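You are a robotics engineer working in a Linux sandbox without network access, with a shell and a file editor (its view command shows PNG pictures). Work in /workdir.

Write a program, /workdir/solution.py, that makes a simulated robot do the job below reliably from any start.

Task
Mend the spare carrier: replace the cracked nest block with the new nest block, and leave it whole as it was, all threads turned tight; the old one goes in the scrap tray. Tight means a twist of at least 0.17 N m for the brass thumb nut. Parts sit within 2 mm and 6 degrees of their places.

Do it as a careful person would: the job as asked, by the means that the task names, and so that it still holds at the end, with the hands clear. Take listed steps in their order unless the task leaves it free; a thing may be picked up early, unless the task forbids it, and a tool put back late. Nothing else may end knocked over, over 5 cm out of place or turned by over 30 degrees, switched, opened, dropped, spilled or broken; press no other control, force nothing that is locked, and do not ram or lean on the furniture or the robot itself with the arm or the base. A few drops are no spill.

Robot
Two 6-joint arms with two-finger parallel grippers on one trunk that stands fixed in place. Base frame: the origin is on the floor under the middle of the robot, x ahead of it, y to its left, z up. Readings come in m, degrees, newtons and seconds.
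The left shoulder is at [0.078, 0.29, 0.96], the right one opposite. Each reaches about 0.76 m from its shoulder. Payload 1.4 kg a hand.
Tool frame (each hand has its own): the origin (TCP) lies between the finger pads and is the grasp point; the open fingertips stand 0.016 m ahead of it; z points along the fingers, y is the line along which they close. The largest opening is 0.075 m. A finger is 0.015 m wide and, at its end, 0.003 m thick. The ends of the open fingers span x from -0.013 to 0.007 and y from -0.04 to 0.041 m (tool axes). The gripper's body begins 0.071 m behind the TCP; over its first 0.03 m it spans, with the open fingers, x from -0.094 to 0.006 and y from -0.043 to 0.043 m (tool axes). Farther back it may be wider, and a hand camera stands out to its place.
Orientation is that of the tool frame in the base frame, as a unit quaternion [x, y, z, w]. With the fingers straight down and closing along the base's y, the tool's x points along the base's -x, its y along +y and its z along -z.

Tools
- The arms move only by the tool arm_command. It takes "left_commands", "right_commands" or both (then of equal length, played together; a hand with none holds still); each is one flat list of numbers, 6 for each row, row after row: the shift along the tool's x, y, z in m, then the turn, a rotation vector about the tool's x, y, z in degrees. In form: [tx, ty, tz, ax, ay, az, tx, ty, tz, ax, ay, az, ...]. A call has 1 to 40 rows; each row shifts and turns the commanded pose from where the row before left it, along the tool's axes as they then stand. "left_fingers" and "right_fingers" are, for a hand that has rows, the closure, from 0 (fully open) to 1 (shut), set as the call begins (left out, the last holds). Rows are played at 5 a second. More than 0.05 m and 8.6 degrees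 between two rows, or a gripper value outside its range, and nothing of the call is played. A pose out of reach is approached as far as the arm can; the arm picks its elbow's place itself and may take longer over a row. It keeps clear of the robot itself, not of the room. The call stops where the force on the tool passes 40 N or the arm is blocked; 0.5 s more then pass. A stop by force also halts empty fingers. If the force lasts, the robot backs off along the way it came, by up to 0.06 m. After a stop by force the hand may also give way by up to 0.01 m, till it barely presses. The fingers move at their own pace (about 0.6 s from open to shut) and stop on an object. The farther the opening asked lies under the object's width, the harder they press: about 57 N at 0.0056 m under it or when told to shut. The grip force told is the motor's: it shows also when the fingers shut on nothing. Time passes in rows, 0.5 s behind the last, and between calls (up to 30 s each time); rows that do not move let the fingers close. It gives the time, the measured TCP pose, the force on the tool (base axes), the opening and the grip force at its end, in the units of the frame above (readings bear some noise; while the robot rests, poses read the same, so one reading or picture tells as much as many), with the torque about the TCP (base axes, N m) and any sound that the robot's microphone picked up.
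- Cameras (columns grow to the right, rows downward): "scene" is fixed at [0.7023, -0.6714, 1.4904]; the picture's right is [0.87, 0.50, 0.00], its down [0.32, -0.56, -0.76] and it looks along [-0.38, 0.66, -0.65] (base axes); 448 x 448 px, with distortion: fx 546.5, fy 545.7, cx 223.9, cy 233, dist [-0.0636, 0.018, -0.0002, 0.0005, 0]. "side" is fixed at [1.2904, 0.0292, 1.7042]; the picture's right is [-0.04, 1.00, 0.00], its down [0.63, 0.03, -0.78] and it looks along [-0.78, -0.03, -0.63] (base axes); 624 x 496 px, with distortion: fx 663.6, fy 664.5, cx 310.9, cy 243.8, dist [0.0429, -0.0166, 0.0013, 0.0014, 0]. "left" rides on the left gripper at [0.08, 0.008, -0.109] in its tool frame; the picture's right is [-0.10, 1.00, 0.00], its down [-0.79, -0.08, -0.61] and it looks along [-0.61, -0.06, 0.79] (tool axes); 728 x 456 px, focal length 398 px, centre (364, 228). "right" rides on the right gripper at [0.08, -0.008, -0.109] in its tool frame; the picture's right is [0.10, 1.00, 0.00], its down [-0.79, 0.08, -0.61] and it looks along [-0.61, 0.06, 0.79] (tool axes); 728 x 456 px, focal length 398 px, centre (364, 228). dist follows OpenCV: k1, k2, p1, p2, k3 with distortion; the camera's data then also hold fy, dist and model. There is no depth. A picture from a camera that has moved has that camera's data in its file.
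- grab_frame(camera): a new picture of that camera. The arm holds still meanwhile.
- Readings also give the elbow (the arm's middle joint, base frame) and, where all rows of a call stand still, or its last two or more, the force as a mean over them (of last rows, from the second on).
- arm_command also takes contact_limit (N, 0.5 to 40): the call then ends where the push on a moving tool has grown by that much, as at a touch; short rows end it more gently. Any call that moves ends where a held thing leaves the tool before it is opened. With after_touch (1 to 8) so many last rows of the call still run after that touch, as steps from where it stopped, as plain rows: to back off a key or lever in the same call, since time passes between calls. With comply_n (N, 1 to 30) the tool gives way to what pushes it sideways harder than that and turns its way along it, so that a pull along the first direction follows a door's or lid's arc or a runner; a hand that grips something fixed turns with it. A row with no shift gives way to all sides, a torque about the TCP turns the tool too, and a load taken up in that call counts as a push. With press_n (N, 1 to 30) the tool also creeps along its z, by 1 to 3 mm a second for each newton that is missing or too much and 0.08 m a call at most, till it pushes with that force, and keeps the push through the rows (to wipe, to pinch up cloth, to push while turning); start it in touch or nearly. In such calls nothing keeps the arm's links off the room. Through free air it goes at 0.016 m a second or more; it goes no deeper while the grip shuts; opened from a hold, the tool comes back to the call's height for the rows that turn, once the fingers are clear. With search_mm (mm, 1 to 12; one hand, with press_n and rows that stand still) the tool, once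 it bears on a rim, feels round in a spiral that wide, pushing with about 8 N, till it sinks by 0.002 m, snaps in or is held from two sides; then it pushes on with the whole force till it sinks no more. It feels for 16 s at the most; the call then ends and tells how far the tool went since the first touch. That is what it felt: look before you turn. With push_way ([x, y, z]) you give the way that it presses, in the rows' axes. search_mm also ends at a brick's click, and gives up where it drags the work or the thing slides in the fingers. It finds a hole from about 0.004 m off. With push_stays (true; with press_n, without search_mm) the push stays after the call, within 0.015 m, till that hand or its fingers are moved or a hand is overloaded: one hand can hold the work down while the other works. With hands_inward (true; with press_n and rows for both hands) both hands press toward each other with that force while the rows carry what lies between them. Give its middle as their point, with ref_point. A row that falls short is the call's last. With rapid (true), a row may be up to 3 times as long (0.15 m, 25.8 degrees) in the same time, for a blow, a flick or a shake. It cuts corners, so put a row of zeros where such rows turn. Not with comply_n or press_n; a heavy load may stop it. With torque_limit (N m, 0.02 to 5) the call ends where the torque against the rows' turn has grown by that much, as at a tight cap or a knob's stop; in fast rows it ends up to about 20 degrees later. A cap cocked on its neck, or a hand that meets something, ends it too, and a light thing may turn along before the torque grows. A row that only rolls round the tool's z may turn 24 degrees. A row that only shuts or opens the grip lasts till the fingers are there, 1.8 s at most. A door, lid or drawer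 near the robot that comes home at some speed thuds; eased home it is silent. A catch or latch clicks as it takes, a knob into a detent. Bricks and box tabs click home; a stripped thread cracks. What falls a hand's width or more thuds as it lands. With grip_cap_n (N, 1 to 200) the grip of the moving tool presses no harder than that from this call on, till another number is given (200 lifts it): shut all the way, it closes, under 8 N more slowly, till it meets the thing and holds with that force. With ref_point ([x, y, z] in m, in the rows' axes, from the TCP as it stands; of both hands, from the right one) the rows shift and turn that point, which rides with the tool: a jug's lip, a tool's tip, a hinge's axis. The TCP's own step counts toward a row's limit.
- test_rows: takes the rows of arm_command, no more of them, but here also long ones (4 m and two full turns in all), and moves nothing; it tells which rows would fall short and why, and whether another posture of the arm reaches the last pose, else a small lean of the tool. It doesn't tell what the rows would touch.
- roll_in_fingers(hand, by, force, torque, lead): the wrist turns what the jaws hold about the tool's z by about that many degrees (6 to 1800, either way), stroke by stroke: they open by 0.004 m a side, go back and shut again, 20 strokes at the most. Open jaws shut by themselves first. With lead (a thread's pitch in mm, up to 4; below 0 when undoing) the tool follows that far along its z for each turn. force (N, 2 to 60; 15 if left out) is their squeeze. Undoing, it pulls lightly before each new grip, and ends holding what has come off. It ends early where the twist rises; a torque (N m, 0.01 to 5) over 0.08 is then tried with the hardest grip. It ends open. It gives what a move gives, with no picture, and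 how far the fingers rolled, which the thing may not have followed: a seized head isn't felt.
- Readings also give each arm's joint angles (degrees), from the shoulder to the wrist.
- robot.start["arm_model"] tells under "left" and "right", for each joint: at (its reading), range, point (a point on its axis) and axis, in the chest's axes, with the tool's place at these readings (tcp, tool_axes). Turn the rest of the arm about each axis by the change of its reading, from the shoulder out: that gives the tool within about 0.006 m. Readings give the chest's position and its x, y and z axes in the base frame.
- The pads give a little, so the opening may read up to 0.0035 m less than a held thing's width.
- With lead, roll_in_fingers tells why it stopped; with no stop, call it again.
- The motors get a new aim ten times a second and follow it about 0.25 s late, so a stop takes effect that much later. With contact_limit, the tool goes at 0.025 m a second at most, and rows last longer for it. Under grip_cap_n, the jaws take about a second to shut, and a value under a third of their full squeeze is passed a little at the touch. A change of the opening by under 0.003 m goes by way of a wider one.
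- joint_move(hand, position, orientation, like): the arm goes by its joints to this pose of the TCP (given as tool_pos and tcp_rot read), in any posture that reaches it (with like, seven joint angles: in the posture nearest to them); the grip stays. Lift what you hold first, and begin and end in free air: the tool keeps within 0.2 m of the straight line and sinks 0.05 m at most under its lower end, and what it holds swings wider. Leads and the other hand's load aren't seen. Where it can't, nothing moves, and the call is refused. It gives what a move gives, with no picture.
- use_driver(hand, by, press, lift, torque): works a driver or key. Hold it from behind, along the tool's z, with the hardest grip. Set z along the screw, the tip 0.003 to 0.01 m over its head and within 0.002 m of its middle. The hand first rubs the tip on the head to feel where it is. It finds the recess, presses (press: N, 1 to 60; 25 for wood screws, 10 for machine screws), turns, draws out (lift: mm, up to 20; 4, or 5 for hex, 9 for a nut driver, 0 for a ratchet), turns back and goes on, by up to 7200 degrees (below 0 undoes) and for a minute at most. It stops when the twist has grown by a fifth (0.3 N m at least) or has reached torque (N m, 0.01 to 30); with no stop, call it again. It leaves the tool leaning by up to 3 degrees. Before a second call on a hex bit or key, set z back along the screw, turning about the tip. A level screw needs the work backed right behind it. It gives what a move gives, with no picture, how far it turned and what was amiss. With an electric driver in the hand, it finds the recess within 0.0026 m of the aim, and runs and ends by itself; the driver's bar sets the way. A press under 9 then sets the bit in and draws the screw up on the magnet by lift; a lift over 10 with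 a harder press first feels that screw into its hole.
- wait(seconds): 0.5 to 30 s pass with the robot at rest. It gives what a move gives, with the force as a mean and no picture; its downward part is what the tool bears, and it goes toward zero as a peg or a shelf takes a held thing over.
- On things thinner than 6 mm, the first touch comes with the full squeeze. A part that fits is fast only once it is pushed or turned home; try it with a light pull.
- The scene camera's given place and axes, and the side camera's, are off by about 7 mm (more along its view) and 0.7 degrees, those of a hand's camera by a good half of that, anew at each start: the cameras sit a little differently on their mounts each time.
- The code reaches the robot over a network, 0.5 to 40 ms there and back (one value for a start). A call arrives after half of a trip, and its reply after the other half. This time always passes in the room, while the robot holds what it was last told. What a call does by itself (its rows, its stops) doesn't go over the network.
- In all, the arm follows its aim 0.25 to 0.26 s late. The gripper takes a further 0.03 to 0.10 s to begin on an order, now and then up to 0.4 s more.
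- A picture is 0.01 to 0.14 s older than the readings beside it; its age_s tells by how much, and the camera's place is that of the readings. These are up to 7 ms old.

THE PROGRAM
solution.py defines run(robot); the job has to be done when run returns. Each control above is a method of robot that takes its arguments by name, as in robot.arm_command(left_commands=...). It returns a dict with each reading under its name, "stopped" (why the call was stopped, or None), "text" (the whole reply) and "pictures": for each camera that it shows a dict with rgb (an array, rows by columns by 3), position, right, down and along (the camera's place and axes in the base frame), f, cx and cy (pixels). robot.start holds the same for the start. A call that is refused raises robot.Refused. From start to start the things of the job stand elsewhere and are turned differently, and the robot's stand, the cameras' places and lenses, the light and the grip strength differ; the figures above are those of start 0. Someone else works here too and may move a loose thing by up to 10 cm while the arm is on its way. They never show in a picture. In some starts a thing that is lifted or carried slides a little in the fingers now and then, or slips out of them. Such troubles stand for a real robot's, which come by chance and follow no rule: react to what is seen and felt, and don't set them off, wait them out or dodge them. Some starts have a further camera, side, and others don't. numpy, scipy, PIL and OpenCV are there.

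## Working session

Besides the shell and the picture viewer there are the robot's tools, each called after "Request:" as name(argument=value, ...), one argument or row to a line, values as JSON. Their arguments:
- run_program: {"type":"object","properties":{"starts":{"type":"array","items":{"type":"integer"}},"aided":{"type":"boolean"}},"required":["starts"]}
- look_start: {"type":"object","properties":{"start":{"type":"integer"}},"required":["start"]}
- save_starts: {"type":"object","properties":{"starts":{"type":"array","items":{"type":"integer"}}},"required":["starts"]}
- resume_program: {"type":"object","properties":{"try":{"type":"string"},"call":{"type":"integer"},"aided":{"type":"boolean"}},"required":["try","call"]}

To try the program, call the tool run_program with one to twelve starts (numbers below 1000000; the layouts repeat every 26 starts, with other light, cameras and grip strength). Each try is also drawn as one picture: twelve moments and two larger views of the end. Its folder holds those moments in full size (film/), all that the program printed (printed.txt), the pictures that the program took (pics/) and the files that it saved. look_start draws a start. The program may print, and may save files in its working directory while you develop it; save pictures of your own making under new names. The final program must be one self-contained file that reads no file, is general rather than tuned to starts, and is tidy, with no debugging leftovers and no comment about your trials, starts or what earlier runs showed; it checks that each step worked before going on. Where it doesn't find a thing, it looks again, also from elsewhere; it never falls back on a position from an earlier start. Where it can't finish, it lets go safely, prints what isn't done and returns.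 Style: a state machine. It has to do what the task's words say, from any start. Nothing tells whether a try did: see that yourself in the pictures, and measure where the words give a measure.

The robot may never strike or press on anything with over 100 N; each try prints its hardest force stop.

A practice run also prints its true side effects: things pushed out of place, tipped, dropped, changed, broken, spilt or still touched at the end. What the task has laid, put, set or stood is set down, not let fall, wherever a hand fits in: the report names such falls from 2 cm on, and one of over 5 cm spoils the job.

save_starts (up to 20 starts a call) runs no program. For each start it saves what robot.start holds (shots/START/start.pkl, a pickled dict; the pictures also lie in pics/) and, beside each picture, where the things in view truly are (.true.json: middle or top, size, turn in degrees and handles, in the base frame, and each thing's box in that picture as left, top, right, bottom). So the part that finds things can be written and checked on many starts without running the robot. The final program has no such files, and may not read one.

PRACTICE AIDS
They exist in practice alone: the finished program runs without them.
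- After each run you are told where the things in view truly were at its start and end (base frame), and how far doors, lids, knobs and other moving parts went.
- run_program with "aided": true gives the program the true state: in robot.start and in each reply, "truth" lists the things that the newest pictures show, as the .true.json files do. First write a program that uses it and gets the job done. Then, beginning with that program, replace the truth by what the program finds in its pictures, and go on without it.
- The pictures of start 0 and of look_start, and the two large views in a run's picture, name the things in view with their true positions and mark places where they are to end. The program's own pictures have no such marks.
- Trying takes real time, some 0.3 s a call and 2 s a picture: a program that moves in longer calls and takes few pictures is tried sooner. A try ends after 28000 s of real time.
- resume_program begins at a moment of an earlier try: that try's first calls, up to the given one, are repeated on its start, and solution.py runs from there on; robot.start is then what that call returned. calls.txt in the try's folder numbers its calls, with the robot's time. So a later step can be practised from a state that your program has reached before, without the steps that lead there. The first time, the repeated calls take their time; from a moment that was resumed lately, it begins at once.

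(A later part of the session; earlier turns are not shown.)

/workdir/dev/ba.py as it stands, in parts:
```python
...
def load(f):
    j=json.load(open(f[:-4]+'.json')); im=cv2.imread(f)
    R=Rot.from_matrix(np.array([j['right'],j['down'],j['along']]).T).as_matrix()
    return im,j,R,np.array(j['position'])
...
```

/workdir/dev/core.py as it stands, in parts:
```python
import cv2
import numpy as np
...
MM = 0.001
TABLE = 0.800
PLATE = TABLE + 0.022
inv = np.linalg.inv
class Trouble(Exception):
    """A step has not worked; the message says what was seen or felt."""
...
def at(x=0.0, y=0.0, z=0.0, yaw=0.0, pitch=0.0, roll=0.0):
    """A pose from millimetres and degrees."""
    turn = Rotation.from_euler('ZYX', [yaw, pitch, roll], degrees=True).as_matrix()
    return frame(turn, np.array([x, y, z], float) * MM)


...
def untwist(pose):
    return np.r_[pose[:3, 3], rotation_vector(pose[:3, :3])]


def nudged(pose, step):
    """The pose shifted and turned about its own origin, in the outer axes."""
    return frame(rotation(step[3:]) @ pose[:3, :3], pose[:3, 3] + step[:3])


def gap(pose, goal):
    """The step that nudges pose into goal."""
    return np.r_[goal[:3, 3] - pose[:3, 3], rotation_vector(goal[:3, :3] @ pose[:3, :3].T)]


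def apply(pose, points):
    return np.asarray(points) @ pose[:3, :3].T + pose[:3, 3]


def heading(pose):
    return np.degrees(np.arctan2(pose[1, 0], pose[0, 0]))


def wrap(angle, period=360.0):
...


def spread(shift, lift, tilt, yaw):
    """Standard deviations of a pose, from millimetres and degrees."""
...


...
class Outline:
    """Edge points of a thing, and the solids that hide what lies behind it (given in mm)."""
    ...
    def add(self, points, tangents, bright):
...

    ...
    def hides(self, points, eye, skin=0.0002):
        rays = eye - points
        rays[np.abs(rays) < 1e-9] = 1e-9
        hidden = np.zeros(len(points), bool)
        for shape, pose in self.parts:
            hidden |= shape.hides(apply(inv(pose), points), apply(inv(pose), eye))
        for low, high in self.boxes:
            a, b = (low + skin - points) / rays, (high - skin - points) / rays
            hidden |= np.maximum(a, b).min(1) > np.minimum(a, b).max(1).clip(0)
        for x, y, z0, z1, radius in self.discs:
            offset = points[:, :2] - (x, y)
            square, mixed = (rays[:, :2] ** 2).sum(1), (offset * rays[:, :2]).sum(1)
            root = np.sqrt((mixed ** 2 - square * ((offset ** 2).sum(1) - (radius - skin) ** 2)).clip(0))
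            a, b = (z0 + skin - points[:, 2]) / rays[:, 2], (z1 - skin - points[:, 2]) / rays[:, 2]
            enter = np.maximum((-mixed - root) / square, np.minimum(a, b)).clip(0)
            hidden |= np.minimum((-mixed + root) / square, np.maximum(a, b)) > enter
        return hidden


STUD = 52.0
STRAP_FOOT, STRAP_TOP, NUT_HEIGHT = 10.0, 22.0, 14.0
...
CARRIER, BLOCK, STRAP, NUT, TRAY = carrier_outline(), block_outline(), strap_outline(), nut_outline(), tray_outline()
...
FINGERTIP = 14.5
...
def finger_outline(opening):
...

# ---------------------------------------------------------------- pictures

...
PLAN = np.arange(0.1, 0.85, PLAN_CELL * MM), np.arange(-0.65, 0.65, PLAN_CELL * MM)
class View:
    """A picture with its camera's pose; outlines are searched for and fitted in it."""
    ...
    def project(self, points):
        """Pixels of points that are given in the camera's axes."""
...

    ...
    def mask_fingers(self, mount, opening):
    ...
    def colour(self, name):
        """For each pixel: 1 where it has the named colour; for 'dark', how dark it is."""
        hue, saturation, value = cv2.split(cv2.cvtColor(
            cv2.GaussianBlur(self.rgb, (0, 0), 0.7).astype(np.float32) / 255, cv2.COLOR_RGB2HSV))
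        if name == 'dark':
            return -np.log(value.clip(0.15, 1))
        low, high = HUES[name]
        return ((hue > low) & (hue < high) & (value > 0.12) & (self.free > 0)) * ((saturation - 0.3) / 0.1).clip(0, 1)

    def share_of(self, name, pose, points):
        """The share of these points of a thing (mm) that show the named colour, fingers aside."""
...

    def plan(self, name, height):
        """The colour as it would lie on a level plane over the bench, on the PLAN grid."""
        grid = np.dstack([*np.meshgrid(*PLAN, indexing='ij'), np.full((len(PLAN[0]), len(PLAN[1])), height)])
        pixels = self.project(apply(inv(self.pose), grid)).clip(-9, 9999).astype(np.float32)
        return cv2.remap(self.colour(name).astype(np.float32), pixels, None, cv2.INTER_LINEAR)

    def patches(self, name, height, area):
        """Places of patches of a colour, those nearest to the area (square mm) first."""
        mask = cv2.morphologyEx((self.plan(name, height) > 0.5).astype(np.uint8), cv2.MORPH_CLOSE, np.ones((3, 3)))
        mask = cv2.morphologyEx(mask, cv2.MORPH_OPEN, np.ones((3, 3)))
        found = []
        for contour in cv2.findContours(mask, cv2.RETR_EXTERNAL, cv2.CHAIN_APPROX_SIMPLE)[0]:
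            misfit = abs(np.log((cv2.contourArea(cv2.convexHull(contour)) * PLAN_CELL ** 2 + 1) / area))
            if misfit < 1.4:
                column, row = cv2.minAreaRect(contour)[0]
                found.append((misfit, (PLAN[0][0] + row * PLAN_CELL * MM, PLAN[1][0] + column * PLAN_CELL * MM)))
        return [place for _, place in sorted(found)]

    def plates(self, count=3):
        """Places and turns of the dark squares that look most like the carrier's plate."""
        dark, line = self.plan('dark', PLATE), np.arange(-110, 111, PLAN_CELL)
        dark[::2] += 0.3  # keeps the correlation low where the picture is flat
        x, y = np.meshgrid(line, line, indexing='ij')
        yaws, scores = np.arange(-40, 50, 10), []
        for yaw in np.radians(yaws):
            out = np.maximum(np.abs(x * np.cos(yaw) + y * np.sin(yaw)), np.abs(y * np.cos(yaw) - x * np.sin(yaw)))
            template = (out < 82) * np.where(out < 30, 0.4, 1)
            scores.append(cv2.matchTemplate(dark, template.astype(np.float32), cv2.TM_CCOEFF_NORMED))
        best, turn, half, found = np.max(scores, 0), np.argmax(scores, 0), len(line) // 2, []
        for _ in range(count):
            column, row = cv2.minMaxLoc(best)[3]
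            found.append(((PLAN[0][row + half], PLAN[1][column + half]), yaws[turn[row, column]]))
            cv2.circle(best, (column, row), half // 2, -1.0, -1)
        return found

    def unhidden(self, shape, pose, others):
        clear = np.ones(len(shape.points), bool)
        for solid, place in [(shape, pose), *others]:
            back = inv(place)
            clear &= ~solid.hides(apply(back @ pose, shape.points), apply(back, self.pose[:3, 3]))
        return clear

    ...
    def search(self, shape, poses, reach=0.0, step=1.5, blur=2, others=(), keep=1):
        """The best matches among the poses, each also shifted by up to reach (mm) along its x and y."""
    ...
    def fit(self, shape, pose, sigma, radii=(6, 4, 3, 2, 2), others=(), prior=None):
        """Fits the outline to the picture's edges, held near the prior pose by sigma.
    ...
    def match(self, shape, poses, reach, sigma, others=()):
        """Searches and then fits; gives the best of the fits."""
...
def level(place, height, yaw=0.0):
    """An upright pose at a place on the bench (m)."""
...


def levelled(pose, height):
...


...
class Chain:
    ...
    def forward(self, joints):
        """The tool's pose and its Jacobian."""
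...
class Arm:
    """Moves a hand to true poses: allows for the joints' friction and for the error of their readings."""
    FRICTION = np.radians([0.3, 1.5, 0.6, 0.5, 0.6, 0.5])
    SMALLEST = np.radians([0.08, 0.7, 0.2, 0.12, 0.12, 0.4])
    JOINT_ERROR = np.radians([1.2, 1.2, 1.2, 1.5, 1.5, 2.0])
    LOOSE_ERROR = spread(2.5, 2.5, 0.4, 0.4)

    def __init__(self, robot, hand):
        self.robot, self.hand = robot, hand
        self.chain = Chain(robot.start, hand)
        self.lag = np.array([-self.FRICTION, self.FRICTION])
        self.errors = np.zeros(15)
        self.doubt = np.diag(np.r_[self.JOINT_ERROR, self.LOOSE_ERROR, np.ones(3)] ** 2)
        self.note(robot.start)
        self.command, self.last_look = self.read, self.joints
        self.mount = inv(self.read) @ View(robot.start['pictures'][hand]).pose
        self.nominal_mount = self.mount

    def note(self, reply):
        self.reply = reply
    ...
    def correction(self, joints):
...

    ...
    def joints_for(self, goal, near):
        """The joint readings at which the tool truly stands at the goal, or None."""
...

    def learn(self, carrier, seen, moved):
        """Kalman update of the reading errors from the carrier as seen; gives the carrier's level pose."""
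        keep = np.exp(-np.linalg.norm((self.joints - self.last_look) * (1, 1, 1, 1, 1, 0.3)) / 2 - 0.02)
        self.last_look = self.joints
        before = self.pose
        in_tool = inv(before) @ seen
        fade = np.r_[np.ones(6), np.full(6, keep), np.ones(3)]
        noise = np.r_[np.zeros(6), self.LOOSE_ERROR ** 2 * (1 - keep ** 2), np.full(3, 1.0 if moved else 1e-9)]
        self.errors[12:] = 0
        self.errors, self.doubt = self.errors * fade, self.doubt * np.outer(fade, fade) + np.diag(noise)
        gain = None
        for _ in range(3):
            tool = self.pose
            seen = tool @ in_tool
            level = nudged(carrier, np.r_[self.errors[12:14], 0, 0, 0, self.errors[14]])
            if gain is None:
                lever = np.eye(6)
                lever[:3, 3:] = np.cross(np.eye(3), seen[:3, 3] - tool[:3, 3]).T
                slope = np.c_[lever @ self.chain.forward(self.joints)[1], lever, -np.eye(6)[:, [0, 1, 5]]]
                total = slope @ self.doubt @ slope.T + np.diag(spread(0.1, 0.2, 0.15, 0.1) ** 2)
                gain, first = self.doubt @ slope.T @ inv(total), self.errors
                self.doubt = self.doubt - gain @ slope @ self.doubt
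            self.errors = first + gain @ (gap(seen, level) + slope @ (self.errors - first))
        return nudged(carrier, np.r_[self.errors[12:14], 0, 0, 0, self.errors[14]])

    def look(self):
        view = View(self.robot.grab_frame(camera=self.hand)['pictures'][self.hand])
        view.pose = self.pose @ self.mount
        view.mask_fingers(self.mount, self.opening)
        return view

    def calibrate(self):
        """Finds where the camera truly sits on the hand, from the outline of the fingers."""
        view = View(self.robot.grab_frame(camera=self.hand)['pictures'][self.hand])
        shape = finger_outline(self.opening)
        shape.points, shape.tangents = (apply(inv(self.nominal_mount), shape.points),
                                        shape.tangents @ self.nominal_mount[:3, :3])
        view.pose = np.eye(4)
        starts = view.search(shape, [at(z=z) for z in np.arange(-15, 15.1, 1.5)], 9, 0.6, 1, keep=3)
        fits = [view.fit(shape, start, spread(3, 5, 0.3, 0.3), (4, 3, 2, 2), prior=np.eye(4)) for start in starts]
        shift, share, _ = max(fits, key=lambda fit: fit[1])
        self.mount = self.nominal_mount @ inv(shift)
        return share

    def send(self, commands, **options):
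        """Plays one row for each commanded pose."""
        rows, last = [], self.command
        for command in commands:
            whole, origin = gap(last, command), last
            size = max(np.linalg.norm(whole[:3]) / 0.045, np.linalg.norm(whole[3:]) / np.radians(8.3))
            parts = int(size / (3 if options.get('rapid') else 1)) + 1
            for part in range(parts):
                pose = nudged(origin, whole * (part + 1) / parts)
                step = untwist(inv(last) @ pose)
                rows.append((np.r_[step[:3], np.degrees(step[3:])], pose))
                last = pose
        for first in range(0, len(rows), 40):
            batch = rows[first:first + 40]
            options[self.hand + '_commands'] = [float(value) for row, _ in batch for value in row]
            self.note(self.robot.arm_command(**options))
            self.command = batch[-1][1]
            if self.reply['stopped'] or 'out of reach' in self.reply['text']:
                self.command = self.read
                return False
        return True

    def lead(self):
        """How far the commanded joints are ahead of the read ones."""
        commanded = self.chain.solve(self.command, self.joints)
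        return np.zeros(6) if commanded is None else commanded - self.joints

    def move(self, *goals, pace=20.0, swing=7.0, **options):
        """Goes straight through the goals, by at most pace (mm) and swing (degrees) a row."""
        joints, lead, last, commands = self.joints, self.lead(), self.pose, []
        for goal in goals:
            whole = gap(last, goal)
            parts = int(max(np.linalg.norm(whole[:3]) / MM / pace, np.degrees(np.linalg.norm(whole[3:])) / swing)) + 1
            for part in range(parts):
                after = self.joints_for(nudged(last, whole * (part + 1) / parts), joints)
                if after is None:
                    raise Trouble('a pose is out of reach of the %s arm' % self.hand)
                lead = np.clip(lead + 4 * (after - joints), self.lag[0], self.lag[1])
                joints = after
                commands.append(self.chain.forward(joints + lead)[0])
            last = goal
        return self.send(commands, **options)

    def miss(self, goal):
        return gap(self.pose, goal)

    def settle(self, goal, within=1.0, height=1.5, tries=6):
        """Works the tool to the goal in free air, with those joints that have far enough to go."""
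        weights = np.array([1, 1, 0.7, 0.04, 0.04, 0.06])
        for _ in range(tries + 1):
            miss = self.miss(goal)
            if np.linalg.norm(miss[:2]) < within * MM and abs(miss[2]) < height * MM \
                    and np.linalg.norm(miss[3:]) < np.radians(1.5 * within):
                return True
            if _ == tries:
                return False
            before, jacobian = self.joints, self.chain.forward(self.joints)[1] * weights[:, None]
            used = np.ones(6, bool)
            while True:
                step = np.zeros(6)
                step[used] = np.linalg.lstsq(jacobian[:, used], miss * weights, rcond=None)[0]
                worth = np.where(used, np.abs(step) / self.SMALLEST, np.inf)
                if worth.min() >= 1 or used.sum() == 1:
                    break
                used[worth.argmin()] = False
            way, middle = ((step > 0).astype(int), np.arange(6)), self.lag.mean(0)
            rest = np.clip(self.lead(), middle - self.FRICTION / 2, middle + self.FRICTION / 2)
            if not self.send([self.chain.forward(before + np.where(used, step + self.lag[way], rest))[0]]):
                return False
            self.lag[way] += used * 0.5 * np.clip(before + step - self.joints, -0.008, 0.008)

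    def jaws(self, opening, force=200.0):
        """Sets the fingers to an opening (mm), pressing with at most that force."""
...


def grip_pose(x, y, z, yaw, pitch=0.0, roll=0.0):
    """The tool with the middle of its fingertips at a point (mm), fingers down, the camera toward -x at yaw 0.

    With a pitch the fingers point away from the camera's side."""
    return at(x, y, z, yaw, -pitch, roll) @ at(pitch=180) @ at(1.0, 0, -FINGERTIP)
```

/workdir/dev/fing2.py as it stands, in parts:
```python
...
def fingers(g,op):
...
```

```bash
cd /workdir/dev; python3 - <<'E'
s=open('core.py').read()
old=s[s.index("    def plates(self"):s.index("    def unhidden(self")]
s=s.replace(old,'')
s=s.replace('''        """For each pixel: 1 where it has the named colour; for 'dark', how dark it is."""''','''        """For each pixel: 1 where it has the named colour."""''')
s=s.replace('''        if name == 'dark':
            return -np.log(value.clip(0.15, 1))
''','')
old=s[s.index("    def plan(self"):s.index("        mask = cv2.morphologyEx(mask, cv2.MORPH_OPEN")]
s=s.replace(old,'''    def patches(self, name, height, area):
        """Places of patches of a colour on a level plane, those nearest to the area (square mm) first."""
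        grid = np.dstack([*np.meshgrid(*PLAN, indexing='ij'), np.full((len(PLAN[0]), len(PLAN[1])), height)])
        pixels = self.project(apply(inv(self.pose), grid)).clip(-9, 9999).astype(np.float32)
        plan = cv2.remap(self.colour(name).astype(np.float32), pixels, None, cv2.INTER_LINEAR)
        mask = cv2.morphologyEx((plan > 0.5).astype(np.uint8), cv2.MORPH_CLOSE, np.ones((3, 3)))
''')
# arm
s=s.replace('''        self.nominal_mount = self.mount

''','''        self.nominal_mount, self.mount_share, self.astray = self.mount, 0.0, False
        self.calibrate(robot.start['pictures'][hand])

''')
old=s[s.index("    def look(self):"):s.index("    def send(self")]
s=s.replace(old,'''    def look(self):
        picture = self.robot.grab_frame(camera=self.hand)['pictures'][self.hand]
        if self.mount_share < 0.85 and self.opening > 70:
            self.calibrate(picture)
        view = View(picture)
        view.pose = self.pose @ self.mount
        view.mask_fingers(self.mount, self.opening)
        return view

    def calibrate(self, picture):
        """Finds where the camera truly sits on the hand, from the outline of the fingers."""
        view = View(picture)
        view.pose = np.eye(4)
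        shape = Outline([(finger_outline(self.opening), inv(self.nominal_mount))])
        starts = view.search(shape, [at(z=z) for z in np.arange(-15, 15.1, 1.5)], 9, 0.6, 1, keep=3)
        for start in starts:
            shift, share, _ = view.fit(shape, start, spread(3, 5, 0.3, 0.3), (4, 3, 2, 2), prior=np.eye(4))
            if share > self.mount_share:
                self.mount, self.mount_share = self.nominal_mount @ inv(shift), share

    def posture(self, goal):
        """The joints for a pose, with the elbow up and the wrist unflipped, or None."""
        side, (x, y) = (1 if self.hand == 'left' else -1), goal[:2, 3] - self.chain.points[0, :2]
        swivel = np.arctan2(-side * y, x)
        roll = np.radians(wrap(heading(goal) - 180)) + side * swivel
        return self.joints_for(goal, np.array([swivel, 0.6, 1.3, 0.9, 1.57, np.clip(roll, -2, 2)]))

    def room(self, *goals):
        """The least angle (degrees) that a joint has to spare at any of these poses."""
        least = 90.0
        for goal in goals:
            joints = self.posture(goal)
            if joints is None:
                return -90.0
            spare = np.minimum(joints - self.chain.limits[:, 0], self.chain.limits[:, 1] - joints)
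            least = min(least, np.degrees(spare.min()), np.degrees(joints[2]) - self.STRAIGHTEST)
        return least

''')
s=s.replace('''    JOINT_ERROR =''','''    STRAIGHTEST = 35.0
    JOINT_ERROR =''')
old=s[s.index("        for first in range(0, len(rows), 40):"):s.index("    def lead(self)")]
s=s.replace(old,'''        for first in range(0, len(rows), 40):
            batch = rows[first:first + 40]
            options[self.hand + '_commands'] = [float(value) for row, _ in batch for value in row]
            self.note(self.robot.arm_command(**options))
            self.command = batch[-1][1]
            if self.reply['stopped'] or 'out of reach' in self.reply['text']:
                self.command, self.astray = self.read, True
                raise Trouble('the %s arm stopped short: %s' % (self.hand, self.reply['stopped'] or 'out of reach'))

    def restart(self):
        """Tells the arm, in free air, an absolute pose, so that its command is known again."""
        goal = nudged(self.read, [0, 0, 0.012, 0, 0, 0])
        self.note(self.robot.joint_move(
            hand=self.hand, position=goal[:3, 3].tolist(), like=list(self.reply[self.hand + '_joint angles']),
            orientation=Rotation.from_matrix(goal[:3, :3]).as_quat().tolist()))
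        self.command, self.astray = goal, False

''')
old=s[s.index("    def move(self"):s.index("    def miss(self")]
s=s.replace(old,'''    def follow(self, path, rest=0, **options):
        """Plays a path of joint readings, each joint's command leading by its friction."""
        joints, lead, commands = self.joints, self.lead(), []
        for after in path:
            lead = np.clip(lead + 4 * (after - joints), self.lag[0], self.lag[1])
            joints = after
            commands.append(self.chain.forward(joints + lead)[0])
        self.send(commands + commands[-1:] * rest, **options)

    def move(self, *goals, pace=20.0, swing=7.5, **options):
        """Goes straight through the goals, by at most pace (mm) and swing (degrees) a row."""
        path, last = [self.joints], self.pose
        for goal in goals:
            whole = gap(last, goal)
            parts = int(max(np.linalg.norm(whole[:3]) / MM / pace, np.degrees(np.linalg.norm(whole[3:])) / swing)) + 1
            for part in range(parts):
                path.append(self.joints_for(nudged(last, whole * (part + 1) / parts), path[-1]))
                if path[-1] is None:
                    raise Trouble('a pose is out of reach of the %s arm' % self.hand)
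            last = goal
        self.follow(path[1:], rapid=swing > 8, **options)

    def raised(self, joints, height):
        """The joints with the shoulder lifted, where need be, till the tool is at that height."""
        joints = joints.copy()
        for _ in range(2):
            pose, jacobian = self.chain.forward(joints)
            joints[1] += max(0, height - pose[2, 3] - self.correction(joints)[2]) / min(jacobian[2, 1], -0.15)
        return joints

    def travel(self, goal):
        """Goes by the joints from one place in free air to another, in an arch."""
        target, start = self.posture(goal), self.pose
        if target is None:
            raise Trouble('a pose is out of reach of the %s arm' % self.hand)
        distance = np.linalg.norm(goal[:3, 3] - start[:3, 3])
        parts = int(max(distance / 0.04, np.abs(target - self.joints).max() / np.radians(12), 2)) + 1
        path = []
        for share in np.arange(1, parts + 1) / parts:
            arch = min(0.04, 0.3 * distance) * min(1, 4 * share, 4 * (1 - share))
            height = start[2, 3] + share * (goal[2, 3] - start[2, 3]) + arch
            path.append(self.raised(self.joints + share * (target - self.joints), height))
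        self.follow(path, rapid=True)

''')
old=s[s.index("        for _ in range(tries + 1):"):s.index("            before, jacobian = self.joints")]
s=s.replace(old,'''        for _ in range(tries):
            miss = self.miss(goal)
            if np.linalg.norm(miss[:2]) < within * MM and abs(miss[2]) < height * MM \\
                    and np.linalg.norm(miss[3:]) < np.radians(1.5 * within):
                return
''')
s=s.replace('''            if not self.send([self.chain.forward(before + np.where(used, step + self.lag[way], rest))[0]]):
                return False
            self.lag[way] += used * 0.5 * np.clip(before + step - self.joints, -0.008, 0.008)
''','''            self.send([self.chain.forward(before + np.where(used, step + self.lag[way], rest))[0]])
            self.lag[way] += used * 0.5 * np.clip(before + step - self.joints, -0.008, 0.008)
            self.lag = np.clip(self.lag, np.outer([-2.2, 0], self.FRICTION), np.outer([0, 2.2], self.FRICTION))
''')
s=s.replace("np.full(3, 1.0 if moved else 1e-9)]","np.ones(3) if moved else spread(0.3, 0, 0, 0.1)[[0, 1, 5]] ** 2]")
s=s.replace('''def grip_pose(''','''def lifted(pose, height):
    return nudged(pose, [0, 0, height * MM, 0, 0, 0])


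def grip_pose(''')
s=s.replace('''def heading(pose):''','''def offset(pose, origin):
    """Where a pose lies from another, in that one's axes: millimetres and degrees."""
    step = untwist(inv(origin) @ pose)
    return np.r_[step[:3] / MM, np.degrees(step[3:])]


def heading(pose):''')
s=s.replace('''            offset = points[:, :2] - (x, y)
            square, mixed = (rays[:, :2] ** 2).sum(1), (offset * rays[:, :2]).sum(1)
            root = np.sqrt((mixed ** 2 - square * ((offset ** 2)''','''            aside = points[:, :2] - (x, y)
            square, mixed = (rays[:, :2] ** 2).sum(1), (aside * rays[:, :2]).sum(1)
            root = np.sqrt((mixed ** 2 - square * ((aside ** 2)''')
open('core.py','w').write(s)
E
cat > job.py <<'E'
from core import *


# ---------------------------------------------------------------- what is known of the bench

BLOCK_FACES = [(x, y, 24) for x in (-18, -11, 11, 18) for y in (-18, -9, 0, 9, 18)]
TRAY_FLOOR = [(x, y, 4) for x in (-45, 0, 45) for y in (-58, -29, 0, 29, 58)]
TRAY_FLOOR_HEIGHT = 4.0
OLD, NEW = 'brown', 'yellow'


def forward_of(pose, direction=0.0):
    """The pose of a thing that looks the same when turned by half a turn, with its x nearer to the direction."""
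    return pose if abs(wrap(heading(pose) - direction)) <= 90 else pose @ at(yaw=180)


def first(found):
    return next((item for item in found if item is not None), None)


class Bench:
    """Finds the things in pictures, and keeps the poses of the carrier and its parts."""

    def __init__(self, robot):
        self.robot = robot
        self.cameras = [name for name in ('scene', 'side') if name in robot.start['pictures']]
        self.carrier, self.known = None, {}
        self.parts = {'block': (BLOCK, np.eye(4))}
        for end in (1, -1):
            self.parts['strap', end] = STRAP, at(0, end * STUD, STRAP_FOOT)
            self.parts['nut', end] = NUT, at(0, end * STUD, STRAP_TOP)
        self.unsure = set()

    def overviews(self):
        for name in self.cameras:
            yield View(self.robot.grab_frame(camera=name)['pictures'][name])

    def solids(self, but=None):
        """The carrier and its parts as they stand, for hiding what lies behind them."""
        parts = [(shape, self.carrier @ pose) for name, (shape, pose) in self.parts.items() if name != but]
        return [(CARRIER, self.carrier)] + parts

    def assembly(self):
        """The outline of the carrier with those parts whose place is certain."""
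        shape = Outline([(CARRIER, np.eye(4))] + [part for name, part in self.parts.items() if name not in self.unsure])
        shape.parts += [self.parts[name] for name in self.unsure if name in self.parts]
        return shape

    def spot_carrier(self, view):
        """The carrier anywhere in a picture, starting from patches that may be a nut or the old block."""
        shape = self.assembly()
        seeds = [(place, (-STUD, STUD)) for place in view.patches('yellow', PLATE + 0.03, 700)[:6]]
        seeds += [(place, (0,)) for place in view.patches(OLD, PLATE + 0.02, 2400)[:3]]
        for place, shifts in seeds:
            poses = [level(place, PLATE, yaw) @ at(y=y) for yaw in range(-90, 90, 5) for y in shifts]
            pose, share, count = view.match(shape, poses, 12, spread(10, 8, 2, 3))
            if share > 0.55 and count > 200:
                return pose
        return None

    def see(self, arm, held=()):
        """A picture from the hand, by which the carrier's pose and the arm's errors are put right."""
        view, shape, pose = arm.look(), self.assembly(), None
        known = self.known.get(arm.hand)
        if known is not None:
            pose, share, count = view.match(shape, [known @ at(z=z) for z in (-3, 0, 3)], 7, spread(5, 4, 1, 1.5), held)
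        if known is None or share < 0.55 or count < 80:
            near = self.carrier if known is None else known
            poses = [near @ at(z=z, yaw=yaw) for yaw in range(-12, 13, 3) for z in (-15, -5, 5, 15)]
            pose, share, count = view.match(shape, poses, 46, spread(20, 15, 4, 5), held)
            if share < 0.55 or count < 120:
                pose = self.spot_carrier(view)
        if pose is None:
            self.known.pop(arm.hand, None)
            raise Trouble('the carrier is not where it was last seen')
        moved = known is None or (np.abs(offset(pose, known))[[0, 1, 5]] > (6, 6, 2.5)).any()
        if moved and known is not None:
            self.known.clear()
        self.carrier = self.known[arm.hand] = arm.learn(levelled(pose, PLATE) if moved else known, pose, moved)
        view.pose = self.carrier @ inv(pose) @ view.pose
        return view

    def nut_rise(self, view, end):
        """How far (mm) a nut stands above its seat."""
        others = self.solids(('nut', end))
        poses = [self.carrier @ at(0, end * STUD, STRAP_TOP + rise) for rise in np.arange(-1, 9, 0.5)]
        start = view.search(NUT, poses, blur=1, others=others)[0]
        pose, share, count = view.fit(NUT, start, spread(0.1, 3, 0.1, 0.01), (3, 2, 2), others)
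        if share < 0.5 or count < 25:
            raise Trouble('a thumb nut is not seen on its stud')
        height = offset(pose, self.carrier)[2]
        self.parts['nut', end] = NUT, at(0, end * STUD, height)
        return height - STRAP_TOP

    def strap_state(self, view, end):
        """How far (degrees) a strap's heel is swung toward the robot, and its height (mm) over the plate."""
        others, fits = self.solids(('strap', end)), []
        poses = [self.carrier @ self.strap_pose(end, angle, height)
                 for angle in range(-30, 150, 2) for height in self.strap_rests(angle)]
        for start in view.search(STRAP, poses, blur=2, others=others, keep=5):
            fits.append(view.fit(STRAP, start, spread(0.4, 1.5, 1.5, 3), (4, 3, 2, 2), others))
        pose, share, count = max(fits, key=lambda fit: fit[1] * fit[2] ** 0.5)
        if share < 0.5 or count < 25:
            raise Trouble('a strap clamp is not seen on its stud')
        local = inv(self.carrier) @ pose
        angle, height = wrap(end * heading(local) - 60, 180) + 60, local[2, 3] / MM
        self.parts['strap', end] = STRAP, self.strap_pose(end, angle, height)
        return angle, height

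    @staticmethod
    def strap_rests(angle):
        """The heights at which a strap may lie: on its support, on the support's lugs, or on the plate."""
        return [height for height, low, high in ((10, -8, 8), (14, -30, -2), (14, 2, 80), (0, 70, 110),
                                                 (10, 70, 80), (14, 100, 150)) if low <= angle <= high]

    @staticmethod
    def strap_pose(end, angle, height):
        """A strap's pose on the carrier, with y toward its heel."""
        return at(0, end * STUD, height, end * angle + (0 if end > 0 else 180))

    def block_near(self, view, colour, poses, reach, sigma):
        pose, share, count = view.match(BLOCK, poses, reach, sigma, self.solids('block'))
        return pose if share > 0.52 and count > 60 and view.share_of(colour, pose, BLOCK_FACES) > 0.5 else None

    def spot_block(self, view, colour, near=None):
        """A loose block anywhere in a picture, standing on the bench, in a tray or on the carrier."""
        places = view.patches(colour, TABLE + 0.02, 4200)[:5]
        if near is not None:
            places = sorted(places + [near[:2, 3]], key=lambda place: np.linalg.norm(place - near[:2, 3]))
        heights = TABLE + 0.003, TABLE + 0.014, PLATE + 0.003
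        return first(self.block_near(view, colour, [level(place, z, yaw) for yaw in range(-90, 90, 6) for z in heights],
                                     24, spread(10, 10, 6, 4)) for place in places)

    def tray_near(self, view, poses, reach, others=()):
        pose, share, count = view.match(TRAY, poses, reach, spread(10, 3, 1, 3), self.solids() + list(others))
        found = share > 0.36 and count > 40 and view.share_of('orange', pose, TRAY_FLOOR) > 0.5
        return levelled(pose, TABLE) if found else None

    def spot_tray(self, view):
        return first(self.tray_near(view, [level(place, TABLE, yaw) for yaw in range(-90, 90, 4)], 20)
                     for place in view.patches('orange', TABLE + 0.02, 21000)[:2])


# ---------------------------------------------------------------- the job

LOOSE = 5.35        # mm that a nut is undone: the strap clears its lugs and the nut stays on the thread
PITCH = 1.0         # mm of a nut's thread
TIGHT = 0.17        # N m
NUT_GRIP, STRAP_GRIP, BLOCK_GRIP = 30.0, 40.0, 50.0
SWUNG = 88.0        # degrees that a strap is swung to free the block
CARRY = 15.0        # mm over the plate at which a block passes above the pins and below the loosened nuts
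LANE = -55.0        # x of the free strip along the front of the plate
HOVER = 58.0        # mm over the plate at which the fingertips clear everything on the carrier
ROOM = 5.0          # degrees that every joint keeps from its limit
OWN_HAND = {1: 'left', -1: 'right'}


class Job:
    """The state machine. Each state looks first, does one step, checks it and names the next state."""
    TRIES = 5

    def __init__(self, robot):
        self.robot, self.bench = robot, Bench(robot)
        self.arms = {hand: Arm(robot, hand) for hand in ('left', 'right')}
        self.arm, self.parked = self.arms['left'], set()
        self.end, self.wanted = 1, OLD
        self.block, self.tray, self.in_hand = None, None, None
        self.tight = {1: True, -1: True}
        self.left_to_do = ['free the cracked block', 'put it in the scrap tray', 'seat the new block',
                           'clamp it and tighten the nuts']
        self.state, self.failures = 'survey', {}

    def run(self):
        while self.state != 'finish':
            self.step()
        for arm in self.arms.values():
            self.guarded(self.park, arm)
        print('Not done: %s.' % '; '.join(self.left_to_do) if self.left_to_do else 'The carrier is mended.')

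    def step(self):
        try:
            self.state = getattr(self, self.state)()
        except (Trouble, self.robot.Refused) as trouble:
            print('%s: %s' % (self.state, trouble))
            key = self.state, self.end, self.wanted
            self.failures[key] = self.failures.get(key, 0) + 1
            self.guarded(self.let_go)
            self.guarded(self.back_off)
            if self.failures[key] >= self.TRIES:
                self.state = 'finish'
            elif self.state in ('scrap', 'seat', 'hand_over'):
                self.state = 'pick'

    def guarded(self, action, *arguments):
        for _ in range(2):
            try:
                return action(*arguments)
            except (Trouble, self.robot.Refused) as trouble:
                print('%s: %s' % (action.__name__, trouble))

    def done(self, step):
        if step in self.left_to_do:
            self.left_to_do.remove(step)

    # ------------------------------------------------------------ getting about

    @property
    def carrier(self):
        return self.bench.known.get(self.arm.hand, self.bench.carrier)

    def let_go(self):
        """Sets a held block down on whatever lies below it, and frees the fingers."""
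        arm = self.arm
        if self.in_hand is not None and arm.opening > 30:
            for _ in range(12):
                before = arm.pose
                arm.move(lifted(before, -9), pace=3)
                if before[2, 3] - arm.pose[2, 3] < 3 * MM:
                    break
            self.block = arm.pose @ self.in_hand
        self.in_hand = None
        arm.jaws(min(75, max(arm.opening + 12, 34)))

    def back_off(self):
        arm = self.arm
        rise = (PLATE - arm.pose[2, 3]) / MM + HOVER + FINGERTIP
        if rise > 0 and arm.posture(lifted(arm.pose, rise)) is not None:
            arm.move(lifted(arm.pose, rise), pace=10)
        elif rise > 0:
            arm.follow([arm.raised(arm.joints, arm.pose[2, 3] + rise * MM * part / 6) for part in range(1, 7)])
        if arm.astray:
            arm.restart()

    def park(self, arm):
        if arm.hand not in self.parked:
            side = 1 if arm.hand == 'left' else -1
            arm.travel(grip_pose(250, 470 * side, 1000, 30 * side))
            self.parked.add(arm.hand)

    def use(self, hand):
        """Makes way for an arm; one that has not seen the carrier yet looks at it from well above."""
        self.park(self.arms['left' if hand == 'right' else 'right'])
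        self.parked.discard(hand)
        self.arm = self.arms[hand]
        for attempt in range(3):
            if hand in self.bench.known:
                break
            if attempt:
                self.park(self.arm)
                self.parked.discard(hand)
                self.find_carrier()
            self.view_from_above(self.bench.carrier, (0, 35, -35)[attempt])
            self.guarded(self.bench.see, self.arm)
        if hand not in self.bench.known:
            raise Trouble('the %s hand does not see the carrier' % hand)
        return self.arm

    def view_from_above(self, thing, turn=0.0):
        """Brings the open hand to where its camera looks down on a thing."""
        arm = self.arm
        x, y = thing[:2, 3] - arm.chain.points[0, :2]
        facing = level(thing[:2, 3], PLATE, np.degrees(np.arctan2(y, x)))
        pose = first(pose for ahead in (15, -25, -65, -105, -145) for pitch in (12, 22)
                     for pose in [facing @ grip_pose(ahead, 0, 95, turn, pitch)] if arm.room(pose) > ROOM)
        if pose is None:
            raise Trouble('the %s hand cannot get near enough to look' % arm.hand)
        if arm.opening < 70:
            arm.jaws(75)
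        arm.travel(pose)

    def find_carrier(self):
        pose = first(self.bench.spot_carrier(view) for view in self.bench.overviews())
        if pose is not None:
            self.bench.carrier = levelled(pose, PLATE)
        return pose is not None

    # ------------------------------------------------------------ states

    def survey(self):
        """Finds the carrier, from the fixed cameras or else by looking along the bench."""
        for arm in self.arms.values():
            self.park(arm)
        if not self.find_carrier():
            pose = first(self.bench.spot_carrier(view) for view in self.sweep())
            if pose is None:
                raise Trouble('the carrier is not to be seen')
            self.bench.carrier = levelled(pose, PLATE)
        return 'loosen'

    def sweep(self):
        """Pictures from the hands, from several places over the bench."""
        for hand, side in (('left', 1), ('right', -1)):
            self.park(self.arms['left' if hand == 'right' else 'right'])
            self.parked.discard(hand)
            self.arm = self.arms[hand]
            self.arm.jaws(75)
            for yaw in (-40, -10, 20):
                self.arm.travel(at(0, 300 * side, 0, yaw * side) @ grip_pose(420, 0, 980, 0, 15))
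                yield self.arm.look()

    def loosen(self):
        """Undoes a thumb nut as far as its thread safely allows."""
        self.tight[self.end] = False
        nut = self.reach_nut(1)
        for _ in range(8):
            if nut.rise > LOOSE - 0.12:
                self.leave_nut(nut)
                return 'swing_out'
            self.run_nut(nut, LOOSE)
        raise Trouble('the thumb nut does not come loose')

    def swing_out(self):
        """Lifts a strap out of its support and lays it crosswise beside the block."""
        self.swing(SWUNG, 0.0)
        if self.end > 0:
            self.end = -1
            return 'loosen'
        self.done('free the cracked block')
        self.block = self.carrier
        return 'pick'

    def pick(self):
        """Takes the wanted block, wherever it is, with a hand that can also bring it to its goal."""
        bench = self.bench
        if self.wanted == OLD:
            self.find_tray()
        if 'block' in bench.parts:
            self.block = self.carrier @ bench.parts['block'][1]
        else:
            self.find_block()
        if self.wanted == OLD and self.in_tray(self.block):
            return self.scrapped()
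        hand, pitch, turn, direct = self.plan_pick()
        arm = self.use(hand)
        if 'block' in bench.parts:
            self.block = self.carrier @ bench.parts['block'][1]
        arm.jaws(58)
        self.block = forward_of(self.block, turn)
        arm.travel(self.over(self.block, pitch))
        self.block = forward_of(self.see_block(), turn)
        arm.move(lifted(self.block_grip(self.block, pitch), 18))
        arm.settle(lifted(self.block_grip(self.block, pitch), 18), 1.5, 3)
        self.block = forward_of(self.see_block(), turn)
        grip = self.block_grip(self.block, pitch)
        arm.move(grip, pace=5)
        arm.settle(grip, 2, 1.5, 3)
        arm.jaws(0, BLOCK_GRIP)
        bench.parts.pop('block', None)
        if not 40 < arm.opening < 46.5:
            raise Trouble('the fingers shut to %.0f mm, not on the block' % arm.opening)
        self.in_hand = inv(arm.pose) @ self.block
        self.block = level(self.block[:2, 3], max(self.block[2, 3] + 0.006, PLATE + CARRY * MM), heading(self.block))
        self.carry(self.block, pace=4)
        arm.settle(self.block @ inv(self.in_hand), 2.5, 2, 3)
        return 'hand_over' if not direct else 'scrap' if self.wanted == OLD else 'seat'

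    def scrap(self):
        """Sets the cracked block down in the scrap tray."""
        arm = self.arm
        for _ in range(3):
            spot = self.spot_in_tray(arm, self.tray, self.in_hand)
            if spot is None:
                raise Trouble('the scrap tray is out of reach')
            above = level(spot[:2, 3], PLATE + 0.021, heading(spot))
            self.carry(*self.route(above))
            view = arm.look()
            self.measure_in_hand(view)
            tray = self.bench.tray_near(view, [self.tray @ at(yaw=yaw) for yaw in range(-12, 13, 3)], 30,
                                        [(BLOCK, arm.pose @ self.in_hand)])
            before, self.tray = self.tray, tray
            if tray is None:
                self.find_tray(before)
            if np.linalg.norm(self.tray[:2, 3] - before[:2, 3]) < 0.04:
                break
        spot = self.spot_in_tray(arm, self.tray, self.in_hand)
        if spot is None:
            raise Trouble('the scrap tray is out of reach')
        self.carry(level(spot[:2, 3], above[2, 3], heading(spot)), lifted(spot, 6), pace=6)
        self.set_down(spot)
        self.block = self.bench.spot_block(arm.look(), OLD, spot)
        if self.block is None or not self.in_tray(self.block):
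            raise Trouble('the cracked block is not seen in the scrap tray')
        return self.scrapped()

    def scrapped(self):
        self.done('put it in the scrap tray')
        self.wanted, self.block = NEW, None
        return 'pick'

    def hand_over(self):
        """Sets the block down on the front of the plate, where either hand can take it."""
        spot = self.carrier @ at(LANE)
        self.carry(*self.route(lifted(spot, CARRY)))
        self.see_held()
        spot = self.carrier @ at(LANE)
        self.carry(lifted(spot, 6), pace=5)
        self.set_down(spot)
        return 'pick'

    def seat(self):
        """Slides the new block in under the nuts and lowers it on to the two pins."""
        arm = self.arm
        self.carry(*self.route(self.carrier @ at(LANE, 0, CARRY)))
        self.see_held()
        self.hold_at(at(-36, 0, CARRY), 1.5)
        for _ in range(4):
            self.hold_at(at(0, 0, CARRY - 1), 1.0)
            for _ in range(4):
                self.see_held()
                miss = offset(arm.pose @ self.in_hand, self.carrier)
                if np.hypot(*miss[:2]) + 0.55 * abs(miss[5]) < 0.9 and miss[2] < 12.5:
                    break
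                self.hold_at(at(0, 0, 10.5), 0.45)
            if self.press_home():
                break
        else:
            self.carry(self.carrier @ at(0, 0, CARRY), self.carrier @ at(LANE, 0, CARRY), pace=6)
            raise Trouble('the new block does not go on to the pins')
        self.set_down(self.carrier)
        view = self.bench.see(arm)
        self.block = self.bench.block_near(view, NEW, [self.carrier @ at(z=z) for z in (0, 4, 8)], 5, spread(3, 4, 4, 3))
        if self.block is None or not self.seated(self.block):
            raise Trouble('the new block is not seen sitting flat on the pins')
        self.bench.parts['block'] = BLOCK, np.eye(4)
        self.done('seat the new block')
        self.end = 1
        return 'swing_in'

    def swing_in(self):
        """Lifts a strap, swings its toe over the block and lowers its heel into the support."""
        self.swing(0.0, STRAP_FOOT)
        return 'tighten'

    def tighten(self):
        """Runs a thumb nut down, and then turns it by steps till the twist is felt to be enough."""
        nut = self.reach_nut(-1)
        for _ in range(8):
            if nut.rise < 0.4:
                break
            self.run_nut(nut, 0.25)
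        else:
            raise Trouble('the thumb nut does not run down')
        self.leave_nut(nut, 0)
        self.snug(nut)
        self.tight[self.end] = True
        self.leave_nut(nut)
        if self.tight[-self.end]:
            return 'inspect'
        self.end = -self.end
        return 'swing_in'

    def inspect(self):
        """Looks the whole carrier over, and goes back to whatever is not right."""
        bench = self.bench
        arm = self.use(self.arm.hand)
        self.view_from_above(self.carrier)
        view = bench.see(arm)
        block = bench.block_near(view, NEW, [self.carrier], 4, spread(3, 3, 3, 3))
        if block is None or not self.seated(block):
            raise Trouble('the new block is not seen in its place')
        for self.end in (1, -1):
            angle, height = bench.strap_state(view, self.end)
            if abs(angle) > 6 or abs(height - STRAP_FOOT) > 2 or bench.nut_rise(view, self.end) > 1.5:
                raise Trouble('a clamp does not sit as it should')
        self.done('clamp it and tighten the nuts')
        return 'finish'

    # ------------------------------------------------------------ the nuts

    def plan_turns(self, pitches, enough):
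        """The hand, pitch and range of yaw with which the nut is best turned."""
        plans, yaws = [], np.arange(-170, 171, 5)
        for hand in OWN_HAND[self.end], OWN_HAND[-self.end]:
            carrier = self.bench.known.get(hand, self.bench.carrier)
            for pitch in pitches:
                run = []
                for yaw in yaws:
                    poses = [carrier @ grip_pose(0, self.end * STUD, z, yaw, pitch) for z in (28, HOVER - 8)]
                    run = run + [yaw] if self.arms[hand].room(*poses) > ROOM + 2 else []
                    if len(run) > 8:
                        worth = min(run[-1] - run[0], enough) - 5 * pitch + 40 * (hand == self.arm.hand)
                        plans.append((worth + 0.01 * len(run), hand, pitch, float(run[0]), float(run[-1])))
        if not plans:
            raise Trouble('a thumb nut is out of reach')
        return max(plans)[1:]

    def nut_pose(self, nut, yaw, above=0.0):
        height = STRAP_TOP + max(nut.rise, 0) + 4.5 + 8 * np.sin(np.radians(nut.pitch)) + above
        return self.carrier @ grip_pose(0, self.end * STUD, height, yaw, nut.pitch)

    def reach_nut(self, way):
        """Puts the open fingers round the nut, ready for a stroke: way is 1 to undo it and -1 to do it up."""
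        hand, pitch, low, high = self.plan_turns((10, 15, 20, 25), 220)
        arm, nut = self.use(hand), SimpleNamespace(pitch=pitch, way=way, rise=0.0, yaw=0.0)
        nut.start, nut.stop = (low, high)[::way]
        self.bench.unsure.add(('nut', self.end))
        arm.jaws(39)
        for nut.yaw in (nut.stop, (low + high) / 2, nut.start):
            arm.travel(self.carrier @ grip_pose(0, self.end * STUD, HOVER - 4, nut.yaw, pitch))
            view = self.bench.see(arm)
        nut.rise = self.bench.nut_rise(view, self.end)
        arm.settle(self.nut_pose(nut, nut.yaw, 16), 2, 3)
        arm.move(self.nut_pose(nut, nut.yaw), pace=5)
        return nut

    def leave_nut(self, nut, height=HOVER):
        if height:
            self.arm.move(self.carrier @ grip_pose(0, self.end * STUD, height, nut.yaw, nut.pitch), pace=10)

    def roll(self, nut, yaw, holding, **options):
        """Turns the hand about the stud: with the thread if it holds the nut, else in a low arch."""
        count = int(abs(yaw - nut.yaw) / (16 if holding else 20)) + 1
        poses, start, rise = [], nut.yaw, nut.rise
        for share in np.arange(1, count + 1) / count:
            nut.yaw = start + share * (yaw - start)
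            nut.rise = rise + holding * (nut.yaw - start) / 360 * PITCH
            poses.append(self.nut_pose(nut, nut.yaw, 0 if holding else 2 * min(1, 4 * share, 4 * (1 - share))))
        self.arm.move(*poses, swing=24, **options)

    def take_nut(self, nut, yaw, force):
        if nut.yaw != yaw:
            self.roll(nut, yaw, False)
        self.arm.settle(self.nut_pose(nut, yaw), 2.2, 1.7, 4)
        self.arm.jaws(0, force)
        if not 20.5 < self.arm.opening < 26:
            raise Trouble('the fingers shut to %.0f mm, not on the nut' % self.arm.opening)

    def run_nut(self, nut, goal):
        """Up to three strokes toward a height of the nut; then the count of turns is checked by a picture."""
        for _ in range(3):
            wanted = (goal - nut.rise) * nut.way / PITCH * 360
            if wanted < 30:
                break
            self.take_nut(nut, nut.start, NUT_GRIP)
            self.roll(nut, nut.start + nut.way * min(wanted, abs(nut.stop - nut.start)), True)
            self.arm.jaws(39)
        seen = self.bench.nut_rise(self.bench.see(self.arm), self.end)
        nut.rise = float(np.clip(nut.rise, seen - 0.2, seen + 0.2))

    def snug(self, nut):
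        """Tightens by small steps; the twist is the reading less that of the same steps with an empty hand."""
        arm, middle = self.arm, (nut.start + nut.stop) / 2
        half = min(45, (nut.start - nut.stop) / 2)
        yaws = np.linspace(middle + half, middle - half, 9)
        self.roll(nut, yaws[0], False)
        arm.settle(self.nut_pose(nut, yaws[0]), 2.2, 1.7, 4)
        friction = []
        for yaw in yaws[1:]:
            self.roll(nut, yaw, False, rest=3)
            friction.append(arm.moment[2])
        friction = np.convolve(np.pad(friction, 1, 'edge'), [0.25, 0.5, 0.25], 'valid')
        force = NUT_GRIP
        for _ in range(7):
            self.take_nut(nut, yaws[0], force)
            twists = []
            for yaw, idle in zip(yaws[1:], friction):
                self.roll(nut, yaw, True, rest=3)
                twists.append(arm.moment[2] - idle)
                if np.mean(twists[-2:]) > 1.7 * TIGHT or len(twists) > 3 and np.median(twists[-4:]) > 1.3 * TIGHT:
                    arm.jaws(39)
                    if self.bench.nut_rise(self.bench.see(arm), self.end) > 1.0:
                        raise Trouble('the thumb nut is stiff but stands above its seat')
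                    return
            arm.jaws(39)
            if np.median(twists) > 0.5 * TIGHT:
                force += 7
        raise Trouble('the thumb nut does not get tight')

    # ------------------------------------------------------------ the straps

    def heel_pose(self, pitch, angle, height, carrier=None):
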